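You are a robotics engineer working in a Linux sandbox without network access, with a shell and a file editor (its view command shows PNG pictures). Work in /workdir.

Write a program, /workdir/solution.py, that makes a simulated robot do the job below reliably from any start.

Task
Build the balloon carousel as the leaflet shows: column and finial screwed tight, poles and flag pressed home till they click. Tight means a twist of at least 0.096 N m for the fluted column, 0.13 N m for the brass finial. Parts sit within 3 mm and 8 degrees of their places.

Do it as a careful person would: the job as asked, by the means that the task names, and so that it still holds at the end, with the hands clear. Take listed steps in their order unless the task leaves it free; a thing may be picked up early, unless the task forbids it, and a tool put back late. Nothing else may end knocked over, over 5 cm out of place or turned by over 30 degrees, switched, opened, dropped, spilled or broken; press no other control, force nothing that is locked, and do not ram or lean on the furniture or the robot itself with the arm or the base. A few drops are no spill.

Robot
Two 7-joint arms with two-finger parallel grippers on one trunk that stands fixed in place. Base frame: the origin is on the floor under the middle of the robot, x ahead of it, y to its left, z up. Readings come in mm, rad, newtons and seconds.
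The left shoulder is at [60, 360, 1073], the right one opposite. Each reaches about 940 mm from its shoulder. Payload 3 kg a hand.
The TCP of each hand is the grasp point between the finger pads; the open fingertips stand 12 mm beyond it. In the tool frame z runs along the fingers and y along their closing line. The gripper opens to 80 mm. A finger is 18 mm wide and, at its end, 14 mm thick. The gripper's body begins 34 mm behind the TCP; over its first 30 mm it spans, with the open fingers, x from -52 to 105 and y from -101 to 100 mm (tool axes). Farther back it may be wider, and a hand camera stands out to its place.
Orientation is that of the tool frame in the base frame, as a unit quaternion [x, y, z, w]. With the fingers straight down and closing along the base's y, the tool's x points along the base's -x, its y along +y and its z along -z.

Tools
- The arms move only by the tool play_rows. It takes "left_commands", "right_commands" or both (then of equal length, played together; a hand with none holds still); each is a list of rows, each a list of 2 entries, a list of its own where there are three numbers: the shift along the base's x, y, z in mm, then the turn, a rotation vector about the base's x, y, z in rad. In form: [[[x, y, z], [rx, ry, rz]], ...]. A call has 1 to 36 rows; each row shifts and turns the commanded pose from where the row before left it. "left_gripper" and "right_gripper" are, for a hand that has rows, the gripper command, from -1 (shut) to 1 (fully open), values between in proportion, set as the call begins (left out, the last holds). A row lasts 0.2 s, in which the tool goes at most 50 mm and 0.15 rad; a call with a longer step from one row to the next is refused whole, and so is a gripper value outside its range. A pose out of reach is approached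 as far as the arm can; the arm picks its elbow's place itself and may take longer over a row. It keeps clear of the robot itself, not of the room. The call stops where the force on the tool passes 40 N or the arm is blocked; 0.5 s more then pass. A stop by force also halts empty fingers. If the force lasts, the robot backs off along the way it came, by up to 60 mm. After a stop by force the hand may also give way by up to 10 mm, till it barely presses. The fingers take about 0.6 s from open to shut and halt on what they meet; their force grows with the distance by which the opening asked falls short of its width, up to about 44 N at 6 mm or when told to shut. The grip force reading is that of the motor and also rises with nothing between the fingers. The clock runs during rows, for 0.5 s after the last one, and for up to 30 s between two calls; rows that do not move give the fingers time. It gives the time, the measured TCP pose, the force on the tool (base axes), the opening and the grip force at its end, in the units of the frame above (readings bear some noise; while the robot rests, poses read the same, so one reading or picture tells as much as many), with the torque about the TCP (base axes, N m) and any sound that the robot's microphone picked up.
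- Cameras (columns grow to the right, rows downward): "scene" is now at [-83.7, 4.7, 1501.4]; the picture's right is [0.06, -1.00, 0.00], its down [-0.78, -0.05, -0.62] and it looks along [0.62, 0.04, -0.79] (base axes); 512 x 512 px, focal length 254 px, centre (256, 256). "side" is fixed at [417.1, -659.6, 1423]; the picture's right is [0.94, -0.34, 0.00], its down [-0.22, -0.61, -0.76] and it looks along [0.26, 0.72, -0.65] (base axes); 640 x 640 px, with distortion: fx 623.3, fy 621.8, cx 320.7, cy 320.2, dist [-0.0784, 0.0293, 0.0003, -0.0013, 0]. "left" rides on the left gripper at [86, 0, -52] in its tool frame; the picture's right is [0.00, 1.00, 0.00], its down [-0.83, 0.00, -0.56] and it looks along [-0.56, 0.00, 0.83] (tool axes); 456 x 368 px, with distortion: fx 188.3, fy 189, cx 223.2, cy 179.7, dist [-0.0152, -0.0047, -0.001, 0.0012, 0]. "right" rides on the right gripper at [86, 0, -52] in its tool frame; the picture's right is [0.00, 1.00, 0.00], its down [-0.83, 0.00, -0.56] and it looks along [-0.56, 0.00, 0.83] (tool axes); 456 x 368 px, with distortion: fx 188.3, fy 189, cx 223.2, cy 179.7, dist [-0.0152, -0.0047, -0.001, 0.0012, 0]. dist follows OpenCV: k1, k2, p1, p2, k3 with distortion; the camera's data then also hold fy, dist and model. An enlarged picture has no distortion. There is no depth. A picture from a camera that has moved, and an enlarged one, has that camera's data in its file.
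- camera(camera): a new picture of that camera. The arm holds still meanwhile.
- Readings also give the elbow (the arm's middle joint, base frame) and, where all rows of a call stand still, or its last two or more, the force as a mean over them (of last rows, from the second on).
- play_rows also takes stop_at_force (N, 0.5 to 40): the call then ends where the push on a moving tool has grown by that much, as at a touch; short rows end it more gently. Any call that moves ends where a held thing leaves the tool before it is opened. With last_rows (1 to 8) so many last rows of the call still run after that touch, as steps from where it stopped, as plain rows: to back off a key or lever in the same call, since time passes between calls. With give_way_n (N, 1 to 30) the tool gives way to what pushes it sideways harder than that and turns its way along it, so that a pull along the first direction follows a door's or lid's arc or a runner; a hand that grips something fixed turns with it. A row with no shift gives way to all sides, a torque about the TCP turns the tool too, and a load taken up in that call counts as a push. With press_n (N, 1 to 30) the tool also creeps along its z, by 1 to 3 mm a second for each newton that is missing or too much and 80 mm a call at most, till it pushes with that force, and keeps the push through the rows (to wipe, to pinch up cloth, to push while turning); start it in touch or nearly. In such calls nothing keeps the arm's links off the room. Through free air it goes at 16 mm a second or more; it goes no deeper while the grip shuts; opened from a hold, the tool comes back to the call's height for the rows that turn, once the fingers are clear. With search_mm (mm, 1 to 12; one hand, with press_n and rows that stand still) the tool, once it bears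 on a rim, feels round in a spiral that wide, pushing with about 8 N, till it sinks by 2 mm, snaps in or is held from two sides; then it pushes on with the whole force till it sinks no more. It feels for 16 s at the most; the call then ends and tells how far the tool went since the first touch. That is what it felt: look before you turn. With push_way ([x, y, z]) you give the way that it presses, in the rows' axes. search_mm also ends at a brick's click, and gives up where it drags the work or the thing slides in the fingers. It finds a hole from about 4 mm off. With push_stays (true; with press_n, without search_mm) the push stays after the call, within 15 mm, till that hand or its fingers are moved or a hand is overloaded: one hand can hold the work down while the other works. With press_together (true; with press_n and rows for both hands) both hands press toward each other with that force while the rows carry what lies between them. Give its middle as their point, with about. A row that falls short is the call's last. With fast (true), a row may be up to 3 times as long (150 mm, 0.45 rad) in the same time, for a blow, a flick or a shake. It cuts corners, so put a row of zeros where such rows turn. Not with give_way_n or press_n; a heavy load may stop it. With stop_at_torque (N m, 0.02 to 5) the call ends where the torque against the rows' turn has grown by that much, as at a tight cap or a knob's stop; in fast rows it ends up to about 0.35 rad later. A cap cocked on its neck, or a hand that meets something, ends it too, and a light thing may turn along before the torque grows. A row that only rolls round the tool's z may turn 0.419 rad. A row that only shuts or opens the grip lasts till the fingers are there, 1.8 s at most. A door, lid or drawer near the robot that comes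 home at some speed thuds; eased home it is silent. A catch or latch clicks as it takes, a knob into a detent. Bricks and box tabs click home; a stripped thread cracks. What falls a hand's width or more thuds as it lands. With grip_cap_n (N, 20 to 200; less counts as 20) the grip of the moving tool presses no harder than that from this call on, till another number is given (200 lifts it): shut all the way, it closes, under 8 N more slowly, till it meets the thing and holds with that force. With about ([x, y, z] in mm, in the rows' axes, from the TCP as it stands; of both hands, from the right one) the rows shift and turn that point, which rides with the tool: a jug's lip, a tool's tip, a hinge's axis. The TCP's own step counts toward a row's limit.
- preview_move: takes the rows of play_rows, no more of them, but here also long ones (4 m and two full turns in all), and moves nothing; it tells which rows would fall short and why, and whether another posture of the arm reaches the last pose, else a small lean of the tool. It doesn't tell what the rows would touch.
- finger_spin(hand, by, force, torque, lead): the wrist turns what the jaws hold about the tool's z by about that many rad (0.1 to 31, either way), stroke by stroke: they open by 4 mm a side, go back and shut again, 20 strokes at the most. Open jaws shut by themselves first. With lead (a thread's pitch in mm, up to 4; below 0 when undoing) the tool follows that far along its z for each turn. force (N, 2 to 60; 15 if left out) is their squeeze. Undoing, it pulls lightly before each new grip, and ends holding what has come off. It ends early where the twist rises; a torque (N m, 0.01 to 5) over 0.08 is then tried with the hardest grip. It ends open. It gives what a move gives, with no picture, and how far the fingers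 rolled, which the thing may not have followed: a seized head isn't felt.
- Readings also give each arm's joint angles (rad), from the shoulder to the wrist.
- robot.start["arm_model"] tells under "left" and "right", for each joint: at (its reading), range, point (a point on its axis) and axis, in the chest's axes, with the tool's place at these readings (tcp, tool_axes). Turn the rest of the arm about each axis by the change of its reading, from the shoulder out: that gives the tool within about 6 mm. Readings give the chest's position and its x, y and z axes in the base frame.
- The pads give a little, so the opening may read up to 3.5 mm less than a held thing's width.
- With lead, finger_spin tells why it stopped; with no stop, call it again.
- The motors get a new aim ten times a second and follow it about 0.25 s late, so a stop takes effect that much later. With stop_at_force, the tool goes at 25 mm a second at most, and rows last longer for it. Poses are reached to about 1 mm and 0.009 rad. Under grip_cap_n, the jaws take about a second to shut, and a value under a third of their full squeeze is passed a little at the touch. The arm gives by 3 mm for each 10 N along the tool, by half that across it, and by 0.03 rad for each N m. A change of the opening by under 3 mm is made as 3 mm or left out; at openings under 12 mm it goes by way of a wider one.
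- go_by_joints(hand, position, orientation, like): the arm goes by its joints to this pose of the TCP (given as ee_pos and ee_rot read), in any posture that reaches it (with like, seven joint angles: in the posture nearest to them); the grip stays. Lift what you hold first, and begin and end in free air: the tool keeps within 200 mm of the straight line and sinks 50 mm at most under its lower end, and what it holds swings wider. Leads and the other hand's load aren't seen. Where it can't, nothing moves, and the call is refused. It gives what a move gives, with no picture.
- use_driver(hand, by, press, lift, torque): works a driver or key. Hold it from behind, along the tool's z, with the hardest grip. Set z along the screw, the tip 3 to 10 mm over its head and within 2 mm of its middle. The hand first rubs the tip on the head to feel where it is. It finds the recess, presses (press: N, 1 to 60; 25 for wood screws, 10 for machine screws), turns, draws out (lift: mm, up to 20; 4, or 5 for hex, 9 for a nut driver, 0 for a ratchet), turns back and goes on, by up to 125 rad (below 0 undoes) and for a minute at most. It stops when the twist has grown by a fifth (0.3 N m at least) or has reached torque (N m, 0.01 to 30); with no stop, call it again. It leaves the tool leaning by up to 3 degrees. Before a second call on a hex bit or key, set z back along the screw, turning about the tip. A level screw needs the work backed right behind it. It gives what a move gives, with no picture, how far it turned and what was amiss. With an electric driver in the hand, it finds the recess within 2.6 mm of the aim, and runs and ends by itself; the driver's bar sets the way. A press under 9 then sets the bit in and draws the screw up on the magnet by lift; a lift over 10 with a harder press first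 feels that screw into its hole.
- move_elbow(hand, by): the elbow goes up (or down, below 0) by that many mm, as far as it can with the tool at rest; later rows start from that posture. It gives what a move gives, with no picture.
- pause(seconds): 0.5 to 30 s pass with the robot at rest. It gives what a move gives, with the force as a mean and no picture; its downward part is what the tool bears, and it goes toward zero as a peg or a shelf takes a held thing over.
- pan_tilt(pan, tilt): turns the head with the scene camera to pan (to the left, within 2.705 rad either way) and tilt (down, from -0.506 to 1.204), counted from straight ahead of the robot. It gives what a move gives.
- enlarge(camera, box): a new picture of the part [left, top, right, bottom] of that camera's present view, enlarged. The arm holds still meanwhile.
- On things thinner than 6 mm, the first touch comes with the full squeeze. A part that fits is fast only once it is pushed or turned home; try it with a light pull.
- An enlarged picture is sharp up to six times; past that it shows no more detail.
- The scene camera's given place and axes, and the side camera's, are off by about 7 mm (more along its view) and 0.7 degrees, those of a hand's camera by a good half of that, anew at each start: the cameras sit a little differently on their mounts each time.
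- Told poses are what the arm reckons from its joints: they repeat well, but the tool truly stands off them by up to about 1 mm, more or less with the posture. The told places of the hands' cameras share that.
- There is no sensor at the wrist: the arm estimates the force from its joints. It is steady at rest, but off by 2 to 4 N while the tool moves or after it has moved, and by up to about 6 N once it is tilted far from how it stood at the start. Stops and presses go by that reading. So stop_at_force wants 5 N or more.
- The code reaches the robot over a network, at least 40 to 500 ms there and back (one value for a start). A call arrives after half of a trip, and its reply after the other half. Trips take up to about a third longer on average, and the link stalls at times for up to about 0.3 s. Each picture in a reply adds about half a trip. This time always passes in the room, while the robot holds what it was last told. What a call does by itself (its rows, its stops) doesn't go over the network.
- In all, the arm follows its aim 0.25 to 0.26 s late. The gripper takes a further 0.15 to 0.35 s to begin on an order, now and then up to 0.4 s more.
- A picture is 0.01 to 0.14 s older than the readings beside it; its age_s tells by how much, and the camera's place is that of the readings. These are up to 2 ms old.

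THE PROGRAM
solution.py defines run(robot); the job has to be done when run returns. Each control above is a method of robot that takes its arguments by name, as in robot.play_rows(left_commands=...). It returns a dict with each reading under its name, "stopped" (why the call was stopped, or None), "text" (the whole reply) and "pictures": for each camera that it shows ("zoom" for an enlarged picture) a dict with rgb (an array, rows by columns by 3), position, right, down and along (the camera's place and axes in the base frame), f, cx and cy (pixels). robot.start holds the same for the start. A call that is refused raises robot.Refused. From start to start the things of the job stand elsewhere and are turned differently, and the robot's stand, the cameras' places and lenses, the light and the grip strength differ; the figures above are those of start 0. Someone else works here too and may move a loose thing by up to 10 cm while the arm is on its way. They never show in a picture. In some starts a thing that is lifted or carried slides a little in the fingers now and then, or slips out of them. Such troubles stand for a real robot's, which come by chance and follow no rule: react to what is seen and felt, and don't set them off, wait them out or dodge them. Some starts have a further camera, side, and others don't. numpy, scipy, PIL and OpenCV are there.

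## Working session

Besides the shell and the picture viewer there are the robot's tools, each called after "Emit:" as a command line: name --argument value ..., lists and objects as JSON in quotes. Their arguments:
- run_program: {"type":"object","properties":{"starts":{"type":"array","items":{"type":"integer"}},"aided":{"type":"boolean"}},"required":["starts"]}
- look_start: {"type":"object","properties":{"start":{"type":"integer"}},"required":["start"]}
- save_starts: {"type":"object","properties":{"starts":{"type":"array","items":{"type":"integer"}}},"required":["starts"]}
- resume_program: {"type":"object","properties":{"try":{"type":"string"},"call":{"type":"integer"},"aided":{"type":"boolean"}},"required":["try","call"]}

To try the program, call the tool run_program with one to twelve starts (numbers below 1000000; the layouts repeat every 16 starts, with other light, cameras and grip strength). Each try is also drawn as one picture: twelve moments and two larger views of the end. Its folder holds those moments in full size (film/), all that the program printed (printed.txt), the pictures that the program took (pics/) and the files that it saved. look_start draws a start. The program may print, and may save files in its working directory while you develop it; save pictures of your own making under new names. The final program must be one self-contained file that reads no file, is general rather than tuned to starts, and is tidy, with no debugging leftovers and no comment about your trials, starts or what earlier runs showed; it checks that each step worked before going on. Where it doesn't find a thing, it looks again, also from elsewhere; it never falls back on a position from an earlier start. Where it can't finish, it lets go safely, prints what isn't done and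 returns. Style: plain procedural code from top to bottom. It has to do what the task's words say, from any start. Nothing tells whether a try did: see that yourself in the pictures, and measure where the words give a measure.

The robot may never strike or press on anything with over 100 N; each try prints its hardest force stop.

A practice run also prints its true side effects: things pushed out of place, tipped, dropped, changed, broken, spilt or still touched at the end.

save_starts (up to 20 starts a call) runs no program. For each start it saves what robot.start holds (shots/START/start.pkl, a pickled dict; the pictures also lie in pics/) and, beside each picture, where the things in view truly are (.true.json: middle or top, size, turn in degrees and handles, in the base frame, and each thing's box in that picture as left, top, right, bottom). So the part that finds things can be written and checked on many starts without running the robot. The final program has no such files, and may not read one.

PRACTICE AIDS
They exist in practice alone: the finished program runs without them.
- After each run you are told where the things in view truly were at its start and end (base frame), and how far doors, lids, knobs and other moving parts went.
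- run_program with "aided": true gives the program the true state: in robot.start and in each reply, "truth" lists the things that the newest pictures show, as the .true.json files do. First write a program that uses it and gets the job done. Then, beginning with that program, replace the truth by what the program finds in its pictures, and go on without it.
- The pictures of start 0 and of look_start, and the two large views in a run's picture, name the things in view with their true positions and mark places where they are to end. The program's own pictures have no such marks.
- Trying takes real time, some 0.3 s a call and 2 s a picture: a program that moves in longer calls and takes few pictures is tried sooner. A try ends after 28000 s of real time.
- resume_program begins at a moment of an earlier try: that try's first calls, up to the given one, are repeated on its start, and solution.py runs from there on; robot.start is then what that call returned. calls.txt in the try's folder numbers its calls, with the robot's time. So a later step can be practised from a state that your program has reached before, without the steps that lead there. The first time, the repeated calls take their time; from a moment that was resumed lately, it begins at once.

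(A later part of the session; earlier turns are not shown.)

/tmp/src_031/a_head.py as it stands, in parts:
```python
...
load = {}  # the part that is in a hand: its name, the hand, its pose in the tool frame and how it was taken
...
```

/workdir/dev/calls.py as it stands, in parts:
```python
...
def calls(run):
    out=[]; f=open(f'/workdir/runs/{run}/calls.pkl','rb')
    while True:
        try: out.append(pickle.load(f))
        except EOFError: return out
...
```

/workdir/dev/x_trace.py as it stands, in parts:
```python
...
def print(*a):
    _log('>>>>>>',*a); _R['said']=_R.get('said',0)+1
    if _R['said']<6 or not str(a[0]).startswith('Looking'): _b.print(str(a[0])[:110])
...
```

```bash
cd /workdir; cat src/h_build.py src/i_finish.py
```

```text
# ---------------------------------------------------------------- putting the parts on

# a part's seat over the base's foot; and over that seat, the height at which it meets its place and one that it
# only gets under when it has gone in
FITS = dict(column=(42, 12, 8), pole=(31, 11, 7), balloon=(60, 93, 85), canopy=(134, 47, 3), finial=(172, 9, 7.8),
            flag=(193, 8, 6))
QUARTERS = dict(red=0, yellow=1, green=2, blue=3)  # counter-clockwise, seen from above
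PENNANT_QUARTERS = 1.5
LOW_PARTS = (*BALLOONS, "canopy", "finial", "flag")
NUDGES = ((0, 0), (0, 0), (1.7, 0), (-1.7, 0), (0, 1.5), (0, -1.5), (3.2, 0), (-3.2, 0))  # along and across the view


def out_of_reach(names, place, finished):
    """Which of some parts the hands would not get at if the base, or the finished carousel, stood at a place."""
    known, axes, blocked = dict(things), things["base"][1], []
    for name in ("column", *POLES):
        things.pop(name, None)
    things["base"] = (place, axes)
    for kind in ("column", "pole", "balloon", "canopy") if finished else ():
        for number, seat in enumerate(SOCKETS if kind in ("pole", "balloon") else np.zeros((1, 3))):
            things[f"{kind} to come {number}"] = (place + axes @ seat + FITS[kind][0] * UP, axes)
    for name in names:
        if name in things and np.linalg.norm(things[name][0] - place) < 400:
            ways = grasps(name, (0,))
            if not any(np.isfinite(rank_descents(hand, ways["tool"], ways["hover"], ways["opening"], [other(hand)])[1])
                       .sum() > 1 for hand in HANDS):
                blocked.append(name)
    things.clear()
    things.update(known)
    return blocked


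def hindrance(place):
    """What it costs that the carousel, at a place, would be in the way of taking the other parts."""
    blocked = out_of_reach(LOW_PARTS, place, True)
    return 1.5 * len(blocked) + 10 * len(out_of_reach(blocked, place, False))


def bring_base_near(robot):
    """Slide the base by its stud to where both hands reach it and have room, unless it stands there."""
    place, axes = things["base"]
    spots, gap, costs = free_spots(place, 200, 115, ["base"])
    shoulders = np.array([arms[hand]["point"][0, :2] for hand in HANDS])
    way = np.linalg.norm((spots - place)[:, :2], axis=1)
    costs += np.maximum(cdist(spots[:, :2], shoulders).max(1) - 745, 0) / 10 + way / 100 + 1.5 * (way > 5)
    costs += np.maximum(np.abs(spots[:, 1]) - 90, 0) / 25
    side = round(len(spots) ** 0.5)
    steps = (side // 2 + np.multiply.outer(np.linspace(0, 1, 20), (spots - place)[:, :2] / 10)).transpose(2, 0, 1)
    narrowest = ndimage.map_coordinates(gap.reshape(side, side), steps, order=1, mode="nearest").min(0)
    costs[(way > 5) & ((narrowest < min(76, gap[way.argmin()] - 2)) | (gap < 76))] = np.inf
    best = min(far_apart(spots, costs, 8, 35), key=lambda pick: costs[pick] + hindrance(spots[pick]))
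    goals = dict(poses=(spots[best][None], axes[None]), hover=38, costs=0)
    if way[best] > 5 and pick_up(robot, "base", goals):
        hand, way = load["hand"], (spots[best] - things["base"][0]) * [1, 1, 0]
        shift(robot, hand, 2.5 * UP)
        shift(robot, hand, way, step=6, stop_at_force=22)
        shift(robot, hand, -2.5 * UP)
        set_base((np.r_[load_pose()[0][:2], state["table"]], things["base"][1]))
        release(robot)
        if not look_at_base(robot, hand):
            raise Setback("the base did not come along")


def quarter_of(name):
    """Which of the base's four sockets a fitted pole or balloon is at."""
    return round(np.arctan2(seats[name][0][1], seats[name][0][0]) / (np.pi / 2)) % 4


def pennant_heading():
    return heading(things["base"][1]) + (quarter_of("balloon red") + PENNANT_QUARTERS) * np.pi / 2


def seat_goals(name):
    """The poses at which a part may be let go on the carousel."""
    kind = kind_of(name)
    seat, entry, _ = FITS[kind]
    places = [np.zeros(3)]
    if kind == "pole":
        places = np.delete(SOCKETS, [quarter_of(pole) for pole in POLES if pole in seats], 0)
    elif kind == "balloon":
        places = SOCKETS
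        if "balloon red" in seats:
            places = [SOCKETS[(quarter_of("balloon red") + QUARTERS[name.split()[1]]) % 4]]
    heights = {"balloon": [28, 42, 58, 75], "flag": [2]}.get(kind, [0])
    which, yaw, height = grid(range(len(places)), YAWS[::6] if kind == "canopy" else YAWS, heights).T
    places = np.array(places)[which.astype(int)] + seat * UP
    poses = compose(things["base"], (places + np.outer(height, UP), about(2, yaw)))
    costs = height / 25
    if kind == "pole":
        costs += (poses[0][:, 0].max() - poses[0][:, 0]) / 50  # the far sockets are the harder ones to come back to
    elif kind == "flag":
        costs += 0.3 * np.abs(wrap(heading(poses[1]) - pennant_heading()))
    return dict(poses=poses, hover=entry + (40 if kind == "flag" else 16) - height, costs=costs, seats=places,
                heights=height, entries=place_points(things["base"], places + entry * UP))


def look_at_base(robot, hand):
    """Measure the base, or the canopy on it, from where a hand is; tells whether it shows."""
    name, seat = top_piece()
    pose = compose((np.r_[things["base"][0][:2], state["table"]], things["base"][1]), seat)
    view, found = snap(robot, hand, pose[0] + key_of(name) + ring(60, 0, 8), 14), []
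    for reach in (5, 16):
        place = compose(slide([view], name, pose, [name], LEVEL[:2], reach)[0], invert(seat))[0]
        found.append(fit_carousel([view], place, 0.6))
        if surety(found[-1]) > 0.5:
            break
    base, sure = max(found, key=surety)
    if sure > 0.33:
        set_base(base)
    return sure > 0.33


def look_at_tip(robot, hand, name):
    """Measure the top end of a fitted part; where it doesn't show well, it is taken to stand straight on its seat."""
    kind = kind_of(name)
    tip = UP * length_of(kind)
    view = snap(robot, hand, place_points(things[name], np.array([tip, tip - 20 * UP])), 14)
    pose = slide([view], kind, things[name], [name], LEVEL[:2], 2)[0]
    pose, sure = fit([view], kind, pose, [name], [1.5, 1.5, 0.4, 0.003, 0.003, 0.01], reaches=(1.5, 1, 0.6, 0.4))
    thought, seen = (place_points(at, tip[None])[0] for at in (things[name], pose))
    return seen if sure > 0.55 and np.linalg.norm((seen - thought)[:2]) < 1.6 else thought


def look_at_seat(robot, seat):
    """Measure where the held part has to go."""
    hand, name = load["hand"], load["name"]
    things[name] = load_pose()
    try:
        if not look_at_base(robot, hand):
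            raise Setback("the base is not where it was")
        place = place_points(things["base"], seat[None])[0]
        post = {"finial": "column", "flag": "finial"}.get(name)
        if kind_of(name) == "balloon":
            post = min(POLES, key=lambda pole: np.linalg.norm(seats[pole][0] - seat))
        if post:
            place[:2] = look_at_tip(robot, hand, post)[:2]
        return place
    finally:
        del things[name]


def height_of(name):
    """How far over its seat a fitted part is."""
    return seats[name][0][2] - FITS[kind_of(name)][0]


def set_seat(name, height, axes=None):
    """Note how far over its seat a fitted part is, and how it is turned."""
    axes = seats[name][1] if axes is None else things["base"][1].T @ about(2, heading(axes))
    seats[name] = (np.r_[seats[name][0][:2], FITS[kind_of(name)][0] + max(height, 0)], axes)
    set_base(things["base"])


def gauge(robot, hand, name):
    """Measure a fitted part from where a hand is; tells whether it is seen to be in its place."""
    kind = kind_of(name)
    eye = compose(tool_pose(hand), (CAMERA_AT, CAMERA_AXES))[0]
    if unit(eye - things[name][0] - length_of(kind) * UP)[2] > 0.95 or not look_at_base(robot, hand):
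        return False
    view = snap_part(robot, hand, name, things[name], 12)
    pose = slide([view], kind, things[name], [name], np.array([UP, 0.2 * view["tool"][1][:, 1]]), 7)[0]
    pose, sure = fit([view], kind, pose, [name], [0.4, 0.4, 4, 0.02, 0.02, 0.3 if kind == "flag" else 0.01], pivot=0)
    height = pose[0][2] - things["base"][0][2] - FITS[kind][0]
    if sure > 0.33 and -2.5 < height < (2.5 if kind in ("balloon", "canopy") else FITS[kind][2]):
        set_seat(name, height, pose[1])
        return True
    return False


def inspect(robot, hand, name, from_here=True):
    """See that a part is in its place, from where the hand is or else from other sides."""
    middle = things[name][0] + length_of(kind_of(name)) / 2 * UP
    inward = things["base"][0] - things[name][0] - 10 * toward_shoulder(hand, middle)
    bearing = np.arctan2(inward[1], inward[0])
    if from_here and gauge(robot, hand, name):
        return
    for swing in (0, -1.1, 1.1):
        if aim_camera(robot, hand, middle, 210, bearing + swing, 0.85, name) and gauge(robot, hand, name):
            return
    state.update(lost_at=middle, doubted=name)
    raise Setback(f"the {name} is not seen in its place")


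def press(robot, hand):
    """Push down on what the jaws hold, harder and harder, till it clicks."""
    way = unit(0.18 * toward_shoulder(hand, tool_pose(hand)[0]) - UP)  # an arm under load creeps outward
    for force in (12, 17, 22, 28):
        if not state["clicked"]:
            play(robot, hand, [STILL] * 9, press_n=force, push_way=way.tolist())


def hold_over(robot, place, height):
    """Hold the part upright at a height over a place, with the canopy's eyelets over the poles."""
    axes = load_pose()[1]
    axes = turn(np.cross(axes[:, 2], UP)) @ axes
    if load["name"] == "canopy":
        axes = about(2, wrap(heading(things["base"][1]) - heading(axes), np.pi / 2)) @ axes
    steer(robot, load["hand"], compose((place + height * UP, axes), invert(load["pose"])), load["pose"][0])


def put_on(robot, name):
    """Bring the held part to the carousel and lower it into its place; if it meets the rim, try a little aside."""
    hand, kind = load["hand"], kind_of(name)
    _, entry, inside = FITS[kind]
    take_turn(robot, hand)
    goals = seat_goals(name)
    choice = carry(robot, goals)
    if choice is None:
        raise Setback(f"there is no way to bring the {name} to its place")
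    seat, stop, hover = goals["seats"][choice], goals["heights"][choice], goals["hover"][choice]
    state["clicked"], inside = False, min(inside, stop + 10)
    across = tool_pose(hand)[1][:, 1] * [1, 1, 0]
    for nudge in np.array(NUDGES) @ [np.cross(UP, across), across]:
        for _ in range(3):
            look_at_load(robot)
            place, pose = look_at_seat(robot, seat), load_pose()
            if np.linalg.norm((pose[0] - place)[:2]) < 2.5 and tilt(pose[1]) < 0.04:
                break
            hold_over(robot, place, stop + hover)
        hold_over(robot, place + nudge, entry + 4)
        lower(robot, hand, load_pose()[0][2] - place[2] - stop + 1.5 * (stop < 10), 6)
        check_load()
        if kind in ("column", "pole") and load_pose()[0][2] - place[2] < inside:
            look_at_load(robot)  # it may have been pushed up between the pads
        if load_pose()[0][2] - place[2] < inside:
            if kind == "pole":
                press(robot, hand)
            seats[name] = (seat, LEVEL)
            set_seat(name, 0 if kind == "balloon" else load_pose()[0][2] - place[2], load_pose()[1])
            load["hover"] = max(25, length_of(kind) - load["height"] + 26, entry - stop + 5)
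            if kind == "flag":
                load["opening"] = 2 * PENNANT[1, 0] + 10
            return release(robot)
        lift(robot, hand, place[2] + stop + hover - load_pose()[0][2])
    raise Setback(f"the {name} does not go in")


def shift_aside(robot, name):
    """Lay a loose part where it is handier; tells whether there is a way to."""
    skews = np.arange(-3, 5) * 0.4 if kind_of(name) == "balloon" else np.arange(-2, 3) * 0.4
    if not pick_up(robot, name, spare_goals(name, things[name]), skews):
        return False
    lift(robot, load["hand"], load["hover"])
    lay_down(robot, spare_goals(name, load["origin"]))
    return True


def clear_the_way(robot):
    """Bring out the parts that the hands would not get at behind the finished carousel."""
    for name in out_of_reach(LOW_PARTS, things["base"][0], True):
        shift_aside(robot, name)


def make_room(robot, name):
    """Lay aside the nearest of the loose parts that hem one in; tells whether there is one to lay aside."""
    centres = {near: balls_at(kind_of(near), pose)[:, :2] for near, pose in things.items() if near not in seats}
    gaps = {near: cdist(centres[near], centres[name]).min() for near in LOW_PARTS if near in centres and near != name}
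    return any(shift_aside(robot, near) for near in sorted(gaps, key=gaps.get) if gaps[near] < 85)


def fetch(robot, name):
    """Take a part so that it can go on the carousel; one that lies badly for that is first laid better."""
    if name not in things:
        raise Setback(f"the {name} is not to be seen")
    for attempt in range(4):
        if attempt or tilt(things[name][1]) > 0.2:
            look_closely(robot, name)
        if pick_up(robot, name, seat_goals(name)):
            return lift(robot, load["hand"], load["hover"])
        if not (shift_aside(robot, name) or make_room(robot, name) or push_out(robot, name)):
            break
    raise Setback(f"there is no way to take the {name}")


# ---------------------------------------------------------------- making the parts fast

THREADS = dict(column=(1.25, 18.5, 0.096), finial=(1.0, 37.5, 0.13))  # pitch, turn that runs it down, twist asked for
STROKE, STROKES = 0.16, 9
UPRIGHT_GRIPS = dict(column=(107, 24.6), pole=(105, 5.8), finial=(14.5, 24.8), flag=(14.5, 13.9))


def come_down_on(robot, name, yaws=YAWS, swing=0.0):
    """Bring open jaws straight down round a fitted part, ready to turn by some angle; tells which hand it is."""
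    height, width = UPRIGHT_GRIPS[kind_of(name)]
    hover, ways = length_of(kind_of(name)) - height + 26, []
    places, axes = np.tile(things[name][0] + height * UP, (len(yaws), 1)), about(2, yaws) @ FINGERS_DOWN
    for hand in HANDS:
        joints, costs = rank_descents(hand, (places, axes), hover, width + 13, [name, other(hand)])
        costs += (np.abs(joints[:, 6] - sense_of(hand) * swing / 2 - arms[hand]["range"][6].mean()) / 2) ** 4
        costs += np.linalg.norm(tool_pose(hand)[0] - places[0]) / 200 + whim(costs)
        ways += [(costs[choice], hand, choice, joints[choice]) for choice in cheapest(costs, 3)]
    for _, hand, choice, joints in sorted(ways, key=lambda way: way[0]):
        take_turn(robot, hand)
        grip(robot, hand, width + 13)
        arrived = travel(robot, hand, joints)
        if arrived and not gauge(robot, hand, name):
            inspect(robot, hand, name)
            arrived = travel(robot, hand, joints)
        if arrived:
            tool = (np.r_[look_at_tip(robot, hand, name)[:2], things[name][0][2] + height], axes[choice])
            steer(robot, hand, raised(tool, hover))
            if lower(robot, hand, hover) > 3:
                raise Setback(f"the fingers met something over the {name}")
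            steer(robot, hand, tool)
            return hand
    raise Setback(f"the hand does not get over the {name}")


def come_away(robot, hand, name):
    """Open the jaws round a fitted part, draw the hand up and look at the part."""
    height, width = UPRIGHT_GRIPS[kind_of(name)]
    grip(robot, hand, width + 13)
    lift(robot, hand, length_of(kind_of(name)) - height + 26)
    inspect(robot, hand, name)


def run_down(robot, hand, name):
    """Spin the part between the jaws down its thread till the twist rises."""
    lead, turns, _ = THREADS[name]
    (place, axes), wrist, height, total = tool_pose(hand), joints_of(hand)[6], height_of(name), 0.0
    for _ in range(8):
        text = note(robot.finger_spin(hand=hand, by=13, force=20, torque=0.1, lead=lead))["text"]
        total += sum(map(float, re.findall(r"fingers rolled: *(-?[\d.]*\d)", text)))
        shift(robot, hand, np.zeros(3), sense_of(hand) * (joints_of(hand)[6] - wrist) * UP)
        sunk = min(total * lead / (2 * np.pi), height)
        set_seat(name, height - sunk)
        steer(robot, hand, (place - sunk * UP, axes))
        if "rose to the torque" in text or total > turns + 12:
            break


def tighten(robot, hand, name):
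    """Turn the part on in short strokes with the hardest grip; tells the greatest twist that it took.

    The twist is the drop of the torque's reading as the jaws open, which leaves out the arm's own friction.
    """
    greatest = 0.0
    for stroke in range(STROKES):
        grip(robot, hand, 0, grip_cap_n=200)
        strained = shift(robot, hand, np.zeros(3), -STROKE * UP)[f"{hand}_ft_torque"][2]
        grip(robot, hand, UPRIGHT_GRIPS[name][1] + 8)
        greatest = max(greatest, strained - state["reading"][f"{hand}_ft_torque"][2])
        if greatest > THREADS[name][2] * (1.7 - 0.06 * stroke):
            break
    return greatest


def screw_tight(robot, name):
    """Screw a part down and tight, with some twist to spare."""
    twist = 0.0
    for spare in (1.2, 1.15, 1.1, 1.0):
        hand = come_down_on(robot, name, swing=-STROKE * STROKES)
        run_down(robot, hand, name)
        twist = max(twist, tighten(robot, hand, name))
        come_away(robot, hand, name)
        if height_of(name) > 2.2:
            inspect(robot, hand, name, from_here=False)
        if height_of(name) > 2.2:
            twist = 0.0
        if twist > spare * THREADS[name][2]:
            return
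    raise Setback(f"the {name} does not get tight")


def press_home(robot, name):
    """Press a pole or the flag down till it clicks; the flag's pennant is first turned the way the leaflet shows."""
    def swing():
        return np.clip(wrap(pennant_heading() - heading(things[name][1])), -1.6, 1.6) if name == "flag" else 0.0

    presses = 0
    for _ in range(7):
        if state["clicked"] or (presses > 1 and height_of(name) < 1):
            return
        yaws = heading(things[name][1]) + np.array([0, np.pi]) if name == "flag" else YAWS
        hand = come_down_on(robot, name, yaws, swing())
        grip(robot, hand, 0, grip_cap_n=200)
        angle, before = swing(), tool_pose(hand)[1]
        shift(robot, hand, np.zeros(3), angle * UP)
        set_seat(name, height_of(name), tool_pose(hand)[1] @ before.T @ things[name][1])
        if abs(angle) < 0.3:
            press(robot, hand)
            presses += 1
        come_away(robot, hand, name)
    if not state["clicked"]:
        raise Setback(f"the {name} does not click")


# ---------------------------------------------------------------- the job

STEPS = ("column", *POLES, *BALLOONS, "canopy", "finial", "flag")
PATIENCE = 8  # how often one step may go wrong


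def fit_part(robot, name):
    """Do one step of the leaflet, from wherever it was left."""
    kind = kind_of(name)
    if name in seats:
        hand = "left" if things[name][0][1] > 0 else "right"
        take_turn(robot, hand)
    else:
        if not load:
            fetch(robot, name)
        hand = load["hand"]
        put_on(robot, name)
    inspect(robot, hand, name)
    if kind in THREADS:
        screw_tight(robot, name)
    elif kind in ("pole", "flag"):
        press_home(robot, name)
    set_seat(name, 0)


def back_off(robot):
    """Get the hands up from the work. A part is put back if it is held out of turn or has failed to go on twice."""
    note(robot.pause(seconds=1))
    if load:
        grip(robot, load["hand"], 0)
        load["failures"] += 1
    if load.get("name") == "base":
        load.clear()
    still_held()
    for hand in HANDS:
        if tool_pose(hand)[0][2] - state["table"] < 260:
            if not holds(hand):
                grip(robot, hand, min(80, opening_of(hand) + 13))
            shift(robot, hand, 45 * UP, step=10)
    if still_held() and (load["failures"] > 1 or load["name"] != state["step"]):
        put_back(robot)


def finish(robot):
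    """Put back what is still held and draw both arms back."""
    if still_held():
        put_back(robot)
    for hand in HANDS:
        park(robot, hand)


def run(robot):
    begin(robot)
    todo, attempt, failures = list(STEPS), 0, 0
    while todo and failures < PATIENCE:
        try:
            if attempt:
                back_off(robot)
            take_stock(robot, attempt)
            if not seats and not load:
                bring_base_near(robot)
                clear_the_way(robot)
            while todo:
                state["step"] = todo[0]
                fit_part(robot, todo[0])
                todo.pop(0)
                failures, state["doubt"] = 0, 0.0
        except Exception as trouble:
            print(f"Looking again: {trouble}.")
            attempt, failures = attempt + 1, failures + 1
            state["doubt"] += 0.7
    for step in (back_off, finish) if todo else (finish,):
        try:
            step(robot)
        except Exception as trouble:
            print(f"While drawing back: {trouble}.")
    print("Not done: " + ", ".join(todo) if todo else "The carousel is built.")
```

```bash
cd /workdir; cat dev/lg.sh; cat dev/calls.py; cat dev/x_trace.py; cat dev/x_resume.py; cat dev/build.py; ls runs/032_start81; cat /tmp/v.py
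```

```text
#!/bin/bash
# lg.sh run pattern before after : show trace round the n-th match
f=/workdir/runs/$1/trace.txt; [ -f $f ] || f=/workdir/runs/$1/printed.txt
n=$(grep -n -E "$2" $f | sed -n "${5:-1}p" | cut -d: -f1)
sed -n "$((n-$3>0?n-$3:1)),$((n+$4))p" $f | grep -v "^      [a-z]" | sed 's/^ *//; s/  */ /g; s/; the commanded pose is now the measured one//' | cut -c1-200
import pickle,sys,numpy as np
def calls(run):
    out=[]; f=open(f'/workdir/runs/{run}/calls.pkl','rb')
    while True:
        try: out.append(pickle.load(f))
        except EOFError: return out
if __name__=='__main__':
    run,a,b=sys.argv[1],int(sys.argv[2]),int(sys.argv[3]); want=sys.argv[4:] 
    for c in calls(run):
        if a<=c['n']<=b:
            if 'refused' in c: print(c['n'],'REFUSED',c['args']); continue
            k=c['args']; o=c['out']; h=k.get('hand') or k.get('camera') or ('left' if 'left_commands' in k else 'right')
            rows=k.get(h+'_commands'); s=''
            if rows: r=np.array(rows).sum(0); s=f"{len(rows)}x {r[0].round(1)} {r[1].round(2)}"
            opts={a:(round(b,2) if isinstance(b,float) else b) for a,b in k.items() if 'commands' not in a and a not in('hand','camera','position','orientation','like','push_way','box')}
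            if c['name']=='enlarge': print(c['n'],'enlarge',h,c['stack'][-1])
            else: print(c['n'],c['name'][:5],h[0],s,opts,'->',o[h+'_ee_pos'],'F',o[h+'_force'],'Tz',o[h+'_ft_torque'][2],'op',o[h+'_opening'],(o['stopped'] or '')[:70])
            for t in o.get('truth',[]):
                if any(w in t['name'] for w in want): print('        ',t['name'],t['centre'],t['yaw'],t['tilt'])
import time as _t, pickle as _p, functools as _f, traceback as _tb, builtins as _b
np.set_printoptions(suppress=True,linewidth=200,precision=2)
_T0=_t.time(); _R={}
def _log(*a):
    with open('trace.txt','a') as f: _b.print(*a,file=f)
def print(*a):
    _log('>>>>>>',*a); _R['said']=_R.get('said',0)+1
    if _R['said']<6 or not str(a[0]).startswith('Looking'): _b.print(str(a[0])[:110])
def _short(x):
    if isinstance(x,dict): return '{..}'
    if isinstance(x,tuple) and len(x)==2 and isinstance(x[1],np.ndarray) and x[1].shape==(3,3):
        return f"<{x[0].round(1)} h{np.degrees(heading(x[1])):.0f} t{np.degrees(tilt(x[1])):.1f}>"
    if isinstance(x,(tuple,)): return '('+','.join(_short(y) for y in x)+')'
    if isinstance(x,list): return f'[{len(x)}]'
    if isinstance(x,np.ndarray): return str(x.round(2)) if x.size<8 else f'arr{x.shape}'
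    if isinstance(x,(float,np.floating)): return f'{x:.2f}'
    if isinstance(x,(str,int,bool,np.integer,np.bool_)) or x is None: return str(x)
    return ''
_D=[0]
def _wrap(name,after=None,only=None):
    if name not in globals(): return
    f=globals()[name]
    def g(*a,**k):
        if only and _R.get('stack',[''])[-1] not in only: return f(*a,**k)
        _R.setdefault('stack',['']).append(name); _D[0]+=1; out='!'
        try:
            r=f(*a,**k); out=_short(r); return r
        except Exception as ex:
            if not isinstance(ex,Setback) and not getattr(ex,'told',0):
                _log(_tb.format_exc()); ex.told=1
            raise
        finally:
            _D[0]-=1; _R['stack'].pop()
            try: extra=after(*a) if after else ''
            except Exception as ex: extra='?'
            _log(f"{state['reading']['time']:6.0f} {_R.get('n',0):4d} "+' '*_D[0]+name,' '.join(s for s in map(_short,a) if s),' '.join(f'{x}={_short(y)}' for x,y in k.items()),'->',out,extra)
    globals()[name]=g
def _force(r,h,*a): return f"z {tool_pose(h)[0].round(1)} F {state['reading'][h+'_force']} op {opening_of(h)} clicked {state['clicked']}"
_wrap('take_stock',lambda *a:'\n'+'\n'.join(f'      {n} {_short(p)}' for n,p in things.items())+f"\n      levels {[round(float(v),1) for v in state['levels'].values()]} wall {state['wall']:.0f} offs {[(o*[1,1,1,1e3,1e3,1e3]).round(1) for o in state['offset'].values()]}")
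for n in ('fit_part','bring_base_near','clear_the_way','shift_aside','look_closely','come_down_on','run_down','look_at_seat','look_at_tip','carry','lay_down','calibrate','tighten','gauge','base_turn','shows_in_place','put_back','find_base','back_off','finish','put_on','push_out'): _wrap(n)
_wrap('locate',lambda v,n:_short(things[n]))
_wrap('pick_up',lambda *a:load and f"{load['hand']} w {load['width']} slant {np.degrees(slant_of(load['pose'])):.0f} {_short(load['pose'])}")
_wrap('look_at_load',lambda *a:_short(load['pose'])+_short(load_pose()))
_wrap('fit_load')
_wrap('look_at_base',lambda *a:_short(things['base']))
_wrap('inspect',lambda r,h,n,*a:_short(seats.get(n)))
_wrap('fit',only=('gauge','look_at_tip','look_at_base','shows_in_place'))
_wrap('search',only=('locate','take_stock'))
_wrap('lower',_force); _wrap('press',_force)
class _Robot:
    def __init__(s,r): s.r=r; s.start=r.start; s.Refused=r.Refused
    def __getattr__(s,n):
        def call(**k):
            _R['n']=_R.get('n',0)+1
            rec=dict(n=_R['n'],name=n,args=k,stack=list(_R.get('stack',[])))
            try: out=getattr(s.r,n)(**k)
            except s.Refused as ex:
                _log('            *** REFUSED',_R['n'],n,str(ex)[:200]); _p.dump(dict(rec,refused=str(ex)),open('calls.pkl','ab')); _R['n']-=1; raise
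            _p.dump(dict(rec,out={a:b for a,b in out.items() if a!='pictures'}),open('calls.pkl','ab'))
            lines=[l[:90] for l in out['text'].split('\n') if l.startswith(('heard','stopped')) and 'changed by as much as was asked' not in l and 'rose to the torque' not in l]
            if n=='finger_spin': lines+=[str(out['time'])]+[l for l in out['text'].split('\n') if 'rolled' in l or 'rose' in l]
            if n=='go_by_joints':
                d=np.array(out[k['hand']+'_joint angles'])-k['like']
                if np.abs(d).max()>0.15: lines+=['posture off by '+str(d.round(2))]
            if lines: _log('            ***',_R['n'],n,lines)
            return out
        return call
def _keep(name):
    _p.dump((_R.get('n',0),name,{k:v for k,v in state.items() if k!='views'},dict(arms),dict(things),dict(seats),dict(load)),open(f"ck_{_R.get('n',0):04d}_{name.replace(' ','')}.pkl",'wb'))
_fit_part=fit_part
def fit_part(robot,name):
    _keep(name); return _fit_part(robot,name)
_put_on=put_on
def put_on(robot,name):
    _keep('put'+name); return _put_on(robot,name)
_back_off=back_off
def back_off(robot):
    _keep('setback'); return _back_off(robot)
_run=run
def run(robot):
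    _run(_Robot(robot))
    _keep('end')
    print(f'real {_t.time()-_T0:.0f} cpu {_t.process_time():.0f}')
def _resume(robot,run,call):
    import glob
    n,name,st,ar,th,se,lo=_p.load(open(glob.glob(f'/workdir/runs/{run}/ck_{call:04d}_*.pkl')[0],'rb'))
    for a,b in ((state,st),(arms,ar),(things,th),(seats,se),(load,lo)): a.clear(); a.update(b)
    state.setdefault('rims',np.zeros((0,4))); note(robot.pause(seconds=0.5))
    return name
import sys,glob
dev=sys.argv[1:]
s=''.join(open(f).read() for f in sorted(glob.glob('/workdir/src/[a-y]_*.py')))
for f in dev: s+='\n\n'+open(f).read()
open('/workdir/solution.py','w').write(s); compile(s,'s','exec'); print(len(s.splitlines()),'lines')
calls.pkl
calls.txt
ck_0077_column.pkl
ck_0088_putcolumn.pkl
ck_0153_pole1.pkl
ck_0167_putpole1.pkl
ck_0191_pole2.pkl
ck_0203_putpole2.pkl
ck_0219_pole3.pkl
ck_0229_putpole3.pkl
ck_0274_pole4.pkl
ck_0286_putpole4.pkl
ck_0300_balloonred.pkl
ck_0312_setback.pkl
ck_0349_balloonred.pkl
ck_0360_putballoonred.pkl
ck_0382_balloonblue.pkl
ck_0393_putballoonblue.pkl
ck_0408_balloonyellow.pkl
ck_0416_putballoonyellow.pkl
ck_0431_balloongreen.pkl
ck_0443_putballoongreen.pkl
ck_0458_canopy.pkl
ck_0469_putcanopy.pkl
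ck_0483_finial.pkl
ck_0492_putfinial.pkl
ck_0545_flag.pkl
ck_0561_putflag.pkl
ck_0624_end.pkl
film
film.png
pics
printed.txt
solution.py
trace.txt
exec(open('/workdir/dev/fake.py').read())
run=sys.argv[1]; sheet([pic_at(run,int(c))['rgb'] for c in sys.argv[2:]],3,'/tmp/v.png')
```

```bash
cd /workdir; python3 dev/calls.py 032_start81 118 142
```

```text
118 play_ l 25x [  0.   0. -58.] [0. 0. 0.] {'stop_at_force': 7} -> [667.4, 3.0, 875.0] F [-0.3, 0.4, 1.7] Tz 0.13 op 38.1 
119 play_ l 1x [0.6 0.1 0.8] [0.01 0.01 0.  ] {} -> [668.0, 3.0, 876.3] F [0.1, 0.0, 1.2] Tz 0.03 op 38.1 
120 finge l  {'by': 13, 'force': 20, 'torque': 0.1, 'lead': 1.25} -> [667.9, 1.4, 872.9] F [0.1, 1.2, 0.9] Tz 0.02 op 35.6 
121 play_ l 3x [0. 0. 0.] [0.   0.   0.35] {} -> [667.5, 1.8, 872.8] F [0.1, -0.5, 1.0] Tz -0.03 op 35.6 
122 play_ l 1x [0.5 1.2 0.9] [-0.   -0.01  0.11] {} -> [668.4, 2.7, 874.7] F [0.7, -1.8, 0.0] Tz 0.14 op 35.6 
123 play_ l 1x [-0.4  0.3 -1. ] [0. 0. 0.] {} -> [668.2, 3.0, 872.6] F [0.3, -1.9, -0.2] Tz 0.09 op 35.6 
124 play_ l 1x [-0.2  0.   1.1] [0. 0. 0.] {} -> [667.7, 2.9, 874.3] F [0.5, -1.9, 0.0] Tz -0.08 op 35.6 
125 play_ l 1x [ 0.3  0.1 -0.6] [0. 0. 0.] {} -> [667.6, 3.1, 873.2] F [0.4, -1.6, 0.6] Tz -0.12 op 35.6 
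126 finge l  {'by': 13, 'force': 20, 'torque': 0.1, 'lead': 1.25} -> [667.8, 1.6, 872.3] F [0.2, 0.3, -0.5] Tz -0.09 op 35.3 the twist at the wrist rose to the torque asked for
127 play_ l 11x [0. 0. 0.] [0.   0.   1.28] {} -> [667.9, 1.8, 871.9] F [0.9, 0.5, 1.0] Tz 0.07 op 35.3 
128 play_ l 2x [0.1 1.2 0.7] [ 0.01 -0.01  0.2 ] {} -> [668.5, 3.4, 873.7] F [1.0, -0.3, 0.4] Tz -0.21 op 35.3 
129 play_ l 1x [-0.5 -0.4 -1.1] [0. 0. 0.] {} -> [667.8, 2.6, 872.3] F [0.7, -0.6, 0.9] Tz 0.04 op 35.3 
130 play_ l 1x [0.2 0.4 0.3] [0. 0. 0.] {} -> [667.8, 2.7, 872.3] F [0.6, -0.4, 1.1] Tz 0.03 op 35.3 
131 play_ l 1x [0.2 0.3 0.3] [0. 0. 0.] {} -> [668.4, 3.0, 872.0] F [0.2, -0.1, 0.3] Tz 0.0 op 35.3 
132 play_ l 1x [0. 0. 0.] [0. 0. 0.] {'left_gripper': -1.0, 'grip_cap_n': 200} -> [667.8, 1.7, 876.7] F [-2.6, 0.8, 4.3] Tz -0.08 op 5.0 stopped in row 1 (left hand): the force on the tool passed its limit a
133 play_ l 2x [0. 0. 0.] [ 0.    0.   -0.16] {} -> [667.9, 1.4, 876.7] F [-1.9, -1.0, 4.1] Tz 0.06 op 5.0 
134 play_ l 1x [0. 0. 0.] [0. 0. 0.] {'left_gripper': -0.18} -> [668.1, 1.8, 875.3] F [-1.1, -0.5, 1.1] Tz 0.17 op 32.8 
135 play_ l 1x [0. 0. 0.] [0. 0. 0.] {'left_gripper': -1.0, 'grip_cap_n': 200} -> [667.8, 1.7, 875.3] F [-2.1, -0.7, 1.1] Tz 0.15 op 5.0 
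136 play_ l 2x [0. 0. 0.] [ 0.    0.   -0.16] {} -> [667.7, 1.4, 875.3] F [-1.1, -0.5, 1.8] Tz -0.17 op 5.0 
137 play_ l 1x [0. 0. 0.] [0. 0. 0.] {'left_gripper': -0.18} -> [667.8, 1.5, 875.3] F [-0.7, 0.1, 1.7] Tz -0.2 op 32.8 
138 play_ l 1x [0. 0. 0.] [0. 0. 0.] {'left_gripper': -1.0, 'grip_cap_n': 200} -> [667.7, 1.4, 875.3] F [-0.8, -0.1, 1.6] Tz -0.21 op 5.0 
139 play_ l 2x [0. 0. 0.] [ 0.    0.   -0.16] {} -> [667.6, 1.3, 875.3] F [0.5, -0.6, 0.7] Tz 0.02 op 5.0 
140 play_ l 1x [0. 0. 0.] [0. 0. 0.] {'left_gripper': -0.18} -> [667.6, 1.3, 875.3] F [0.5, -0.7, 0.9] Tz -0.07 op 33.0 
141 play_ l 1x [0. 0. 0.] [0. 0. 0.] {'left_gripper': -1.0, 'grip_cap_n': 200} -> [667.6, 1.3, 875.3] F [0.6, -0.5, 0.9] Tz -0.08 op 5.0 
142 play_ l 2x [0. 0. 0.] [ 0.    0.   -0.16] {} -> [667.6, 0.9, 875.4] F [-3.2, -0.4, 1.8] Tz -0.06 op 5.0 
```

```bash
cd /workdir; sed -n 1,400p runs/032_start81/trace.txt | grep -v "^      [a-z]" | sed 's/^ *//; s/  */ /g' | cut -c1-190 | awk '$2>=86 && $2<=156 || /\*\*\*/' | head -80; python3 dev/calls.py 032_start81 142 153
```

```text
162 86 lower left 56.26 -> -0.64 z [800.2 216.5 851.6] F [0.6, 0.3, 1.1] op 18.2 clicked False
163 87 pick_up column {..} -> True left w 5.0 slant 0 <[ 0. -0. 115.5] h20 t180.0>
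169 90 carry {..} -> 19 
169 91 fit_load {..} False -> (<[667.7 -0.1 791.8] h56 t0.7>,0.69) 
169 91 look_at_load -> None <[ -1.8 0.1 116. ] h20 t179.1><[667.3 -1. 791.1] h56 t0.7>
169 92 base_turn [1] 0.60 -> 0.00 
169 92 fit [1] base <[668. 2.6 722.2] h131 t0.0> [1] [6] riders=[0] -> (<[667.9 2.8 722.2] h131 t0.0>,0.86) 
169 92 look_at_base left -> True <[667.9 2.8 722.2] h131 t0.0>
169 92 look_at_seat [ 0. 0. 42.] -> [667.94 2.76 764.23] 
174 97 fit_load {..} False -> (<[669.3 3.9 792.6] h56 t0.3>,0.70) 
174 97 look_at_load -> None <[ -1.8 0.1 116. ] h20 t179.0><[668.9 2.6 792.2] h56 t0.4>
174 98 base_turn [1] 0.60 -> 0.00 
174 98 fit [1] base <[667.9 2.8 722.2] h131 t0.0> [1] [6] riders=[0] -> (<[668. 2.7 722.3] h131 t0.0>,0.87) 
174 98 look_at_base left -> True <[668. 2.7 722.3] h131 t0.0>
174 98 look_at_seat [ 0. 0. 42.] -> [668.02 2.72 764.35] 
182 103 lower left 17.79 6 -> 4.89 z [667.8 2.6 883.7] F [0.6, -0.4, 2.0] op 5.0 clicked False
182 104 fit_load {..} False -> (<[668.5 3.4 768.4] h56 t0.3>,0.76) 
182 104 look_at_load -> None <[ -1.9 -0.3 115.6] h20 t178.8><[667.9 2.4 768. ] h56 t0.3>
185 106 put_on column -> None 
185 107 base_turn [1] 0.60 -> 0.02 
185 107 fit [1] base <[668. 3.1 722.2] h131 t0.0> [1] [6] riders=[0] -> (<[667.9 3.1 722.4] h131 t0.0>,0.86) 
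185 107 look_at_base left -> True <[667.9 3.1 722.4] h131 t0.0>
185 108 fit [1] column <[668.6 2.9 768.1] h57 t0.0> [1] [6] pivot=0 -> (<[668.4 3. 770.3] h57 t0.8>,0.77) 
185 108 gauge left column -> True 
185 108 inspect left column -> None <[ 0. 0. 47.9] h-75 t0.0>
189 111 base_turn [1] 0.60 -> 0.00 
189 111 fit [1] base <[667.9 3.1 722.2] h131 t0.0> [1] [6] riders=[0] -> (<[668. 3.1 722.5] h131 t0.0>,0.85) 
189 111 look_at_base left -> True <[668. 3.1 722.5] h131 t0.0>
189 112 fit [1] column <[668.2 3.3 767.4] h57 t0.0> [1] [6] pivot=0 -> (<[667.9 3.3 768.8] h57 t0.3>,0.76) 
189 112 gauge left column -> True 
189 113 fit [1] column <[667.6 4.4 768.8] h57 t0.0> [1] [6] reaches=(1.50,1,0.60,0.40) -> (<[667.4 4.8 768.9] h57 t0.0>,0.65) 
189 113 look_at_tip left column -> [667.99 3.11 907.82] 
199 118 lower left 58 -> -0.80 z [667.4 3. 875. ] F [-0.3, 0.4, 1.7] op 38.1 clicked False
200 119 come_down_on column swing=-1.44 -> left 
*** 120 finger_spin ['266.1', 'fingers rolled: 13.003']
*** 126 finger_spin ['298.6', 'fingers rolled: 5.445', 'stopped: the twist at the wrist rose to the torque asked for']
305 131 run_down left column -> None 
*** 132 play_rows ['stopped in row 1 (left hand): the force on the tool passed its limit at 40 N (the readings']
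328 149 tighten left column -> 0.26 
331 152 base_turn [1] 0.60 -> -0.04 
331 152 fit [1] base <[668.3 3.8 722.2] h131 t0.0> [1] [6] riders=[0] -> (<[668.3 4.1 722.4] h130 t0.0>,0.85) 
331 152 fit [1] base <[668.3 3.8 722.2] h129 t0.0> [1] [6] riders=[0] -> (<[668.3 4.1 722.4] h130 t0.0>,0.85) 
331 152 look_at_base left -> True <[668.3 4.1 722.4] h130 t0.0>
331 153 fit [1] column <[668.7 3.9 764.6] h56 t0.0> [1] [6] pivot=0 -> (<[668.5 4.2 764.9] h56 t0.3>,0.74) 
331 153 gauge left column -> True 
331 153 inspect left column -> None <[ 0. 0. 42.5] h-75 t0.0>
331 153 fit_part column -> None 
*** 187 play_rows ['heard: snap']
*** 215 play_rows ['heard: snap']
*** 270 play_rows ['heard: snap']
*** 296 play_rows ['heard: snap']
*** 312 play_rows ['stopped in row 5 (right hand): the held thing left the tool; the commanded pose is now the']
*** 521 finger_spin ['920.5', 'fingers rolled: 13.003']
142 play_ l 2x [0. 0. 0.] [ 0.    0.   -0.16] {} -> [667.6, 0.9, 875.4] F [-3.2, -0.4, 1.8] Tz -0.06 op 5.0 
143 play_ l 1x [0. 0. 0.] [0. 0. 0.] {'left_gripper': -0.18} -> [668.6, 1.1, 875.1] F [0.0, 0.0, 1.5] Tz 0.03 op 32.8 
144 play_ l 1x [0. 0. 0.] [0. 0. 0.] {'left_gripper': -1.0, 'grip_cap_n': 200} -> [667.8, 1.0, 874.8] F [-2.1, 0.8, 1.7] Tz 0.12 op 5.0 
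145 play_ l 2x [0. 0. 0.] [ 0.    0.   -0.16] {} -> [667.7, 1.0, 874.8] F [-3.3, 0.2, 1.3] Tz -0.12 op 5.0 
146 play_ l 1x [0. 0. 0.] [0. 0. 0.] {'left_gripper': -0.18} -> [667.9, 1.1, 875.3] F [0.6, -0.8, 0.8] Tz -0.1 op 32.8 
147 play_ l 1x [0. 0. 0.] [0. 0. 0.] {'left_gripper': -1.0, 'grip_cap_n': 200} -> [667.6, 1.1, 875.3] F [-0.4, -0.1, 0.8] Tz -0.16 op 5.0 
148 play_ l 2x [0. 0. 0.] [ 0.    0.   -0.16] {} -> [667.4, 0.9, 875.3] F [-3.3, -0.3, 1.8] Tz 0.17 op 5.0 
149 play_ l 1x [0. 0. 0.] [0. 0. 0.] {'left_gripper': -0.18} -> [668.1, 1.3, 875.2] F [0.0, -1.6, 1.5] Tz -0.09 op 33.0 
150 play_ l 1x [0. 0. 0.] [0. 0. 0.] {'left_gripper': -0.06} -> [668.1, 1.3, 875.2] F [0.2, -1.5, 1.5] Tz -0.09 op 38.1 
151 play_ l 6x [ 0.  0. 58.] [0. 0. 0.] {} -> [668.0, 1.1, 933.6] F [0.3, -0.7, 0.0] Tz -0.06 op 38.1 
152 enlarge left look_at_base
153 enlarge left gauge
```

```bash
cd /workdir; cat > /tmp/tt.py <<'E'
import sys,glob,os,pickle,re,numpy as np
sys.path.insert(0,'/workdir/dev')
from calls import calls
for d in sorted(glob.glob('/workdir/runs/0*')):
    run=os.path.basename(d)
    if not os.path.exists(d+'/calls.pkl') or int(run[:3])<20: continue
    cs=calls(run); cks=sorted(glob.glob(d+'/ck_*column.pkl'))
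    if not cks: continue
    st=pickle.load(open(cks[0],'rb'))[2]
    seq=[c for c in cs if 'tighten' in c['stack'] and 'out' in c]
    if not seq: continue
    # first tighten only
    first=[seq[0]]
    for c in seq[1:]:
        if c['n']==first[-1]['n']+1: first.append(c)
        else: break
    h='left' if 'left_commands' in first[0]['args'] else 'right'
    prev=[c for c in cs if c['n']==first[0]['n']-1][0]['out']
    g=[c['out'] for c in first[0::3]]
    print(run,h[0],'z0 %.1f'%(prev[h+'_ee_pos'][2]-st['levels'][h]-42),'ztrue %.1f'%(prev[h+'_ee_pos'][2]-762),'op',[o[h+'_opening'] for o in g][:4],'Fz',[o[h+'_force'][2] for o in g][:4],'dz %.1f'%(g[-1][h+'_ee_pos'][2]-prev[h+'_ee_pos'][2]), len(g), 'STOP' if any(c['out']['stopped'] for c in first) else '')
E
python3 /tmp/tt.py
```

```text
027_start60 l z0 108.1 ztrue 109.1 op [22.2, 22.2] Fz [0.5, 1.4] dz -1.0 2 
027_start61 l z0 107.4 ztrue 107.2 op [22.4, 22.3, 22.3] Fz [1.2, 2.1, 2.1] dz 0.6 3 
027_start62 l z0 110.2 ztrue 111.2 op [22.3, 22.3] Fz [0.9, 1.0] dz -0.1 2 
027_start63 l z0 108.3 ztrue 109.0 op [22.0, 22.0] Fz [1.5, 1.5] dz -0.1 2 
027_start64 l z0 107.7 ztrue 107.8 op [22.3] Fz [0.2] dz 0.0 1 
027_start65 l z0 108.1 ztrue 108.1 op [22.3, 22.3, 22.3] Fz [-0.3, 0.0, 1.2] dz 0.1 3 
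027_start66 l z0 108.4 ztrue 106.9 op [22.0] Fz [2.5] dz 0.0 1 
027_start67 l z0 108.3 ztrue 108.9 op [22.1, 22.1, 22.1] Fz [0.3, 0.0, 0.0] dz -1.1 3 
028_start68 l z0 107.9 ztrue 106.7 op [22.0, 22.0] Fz [0.6, 1.6] dz 0.0 2 
028_start69 l z0 106.7 ztrue 107.8 op [22.4] Fz [0.1] dz 0.1 1 
028_start70 l z0 107.4 ztrue 108.4 op [22.4] Fz [1.0] dz -0.1 1 
028_start71 l z0 107.6 ztrue 108.2 op [22.1] Fz [0.9] dz 0.1 1 
028_start72 l z0 107.8 ztrue 107.5 op [22.1, 22.1] Fz [1.1, 1.1] dz 0.2 2 
028_start73 l z0 108.0 ztrue 107.6 op [22.4, 22.4] Fz [0.6, 0.7] dz -0.2 2 
028_start74 l z0 107.8 ztrue 108.0 op [22.2, 22.2] Fz [3.6, 1.4] dz -0.6 2 
028_start75 l z0 108.9 ztrue 107.5 op [22.4] Fz [0.8] dz -0.6 1 
028_start80 l z0 107.3 ztrue 108.0 op [22.2, 22.2] Fz [-0.6, -0.4] dz -0.4 2 
028_start83 l z0 106.4 ztrue 107.0 op [22.4] Fz [1.2] dz 1.1 1 
032_start76 l z0 107.1 ztrue 107.9 op [22.3] Fz [-0.2] dz -0.3 1 
032_start77 l z0 108.9 ztrue 108.8 op [22.3] Fz [0.0] dz -0.3 1 
032_start78 l z0 107.7 ztrue 108.1 op [22.4] Fz [-0.3] dz 0.1 1 
032_start79 l z0 107.6 ztrue 107.3 op [22.3, 22.3] Fz [0.9, 1.1] dz -0.1 2 
032_start81 l z0 107.8 ztrue 110.0 op [5.0, 5.0, 5.0, 5.0] Fz [4.3, 1.1, 1.6, 0.9] dz 3.3 6 STOP
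032_start82 l z0 107.8 ztrue 108.2 op [22.2, 22.2] Fz [1.0, 0.0] dz -1.0 2 
032_start84 l z0 108.5 ztrue 108.1 op [22.2, 22.2] Fz [-0.4, -0.6] dz -0.1 2 
032_start85 l z0 108.7 ztrue 109.6 op [22.6] Fz [-0.7] dz 0.2 1 
032_start86 l z0 108.2 ztrue 107.1 op [22.1] Fz [-1.1] dz -0.4 1 
032_start87 l z0 108.2 ztrue 108.5 op [22.0] Fz [-0.8] dz -0.1 1 
032_start88 l z0 107.7 ztrue 107.8 op [22.4, 22.4] Fz [0.3, 0.3] dz 0.1 2 
032_start91 l z0 108.2 ztrue 107.7 op [22.2, 22.2] Fz [-0.1, -0.9] dz -0.2 2 
```

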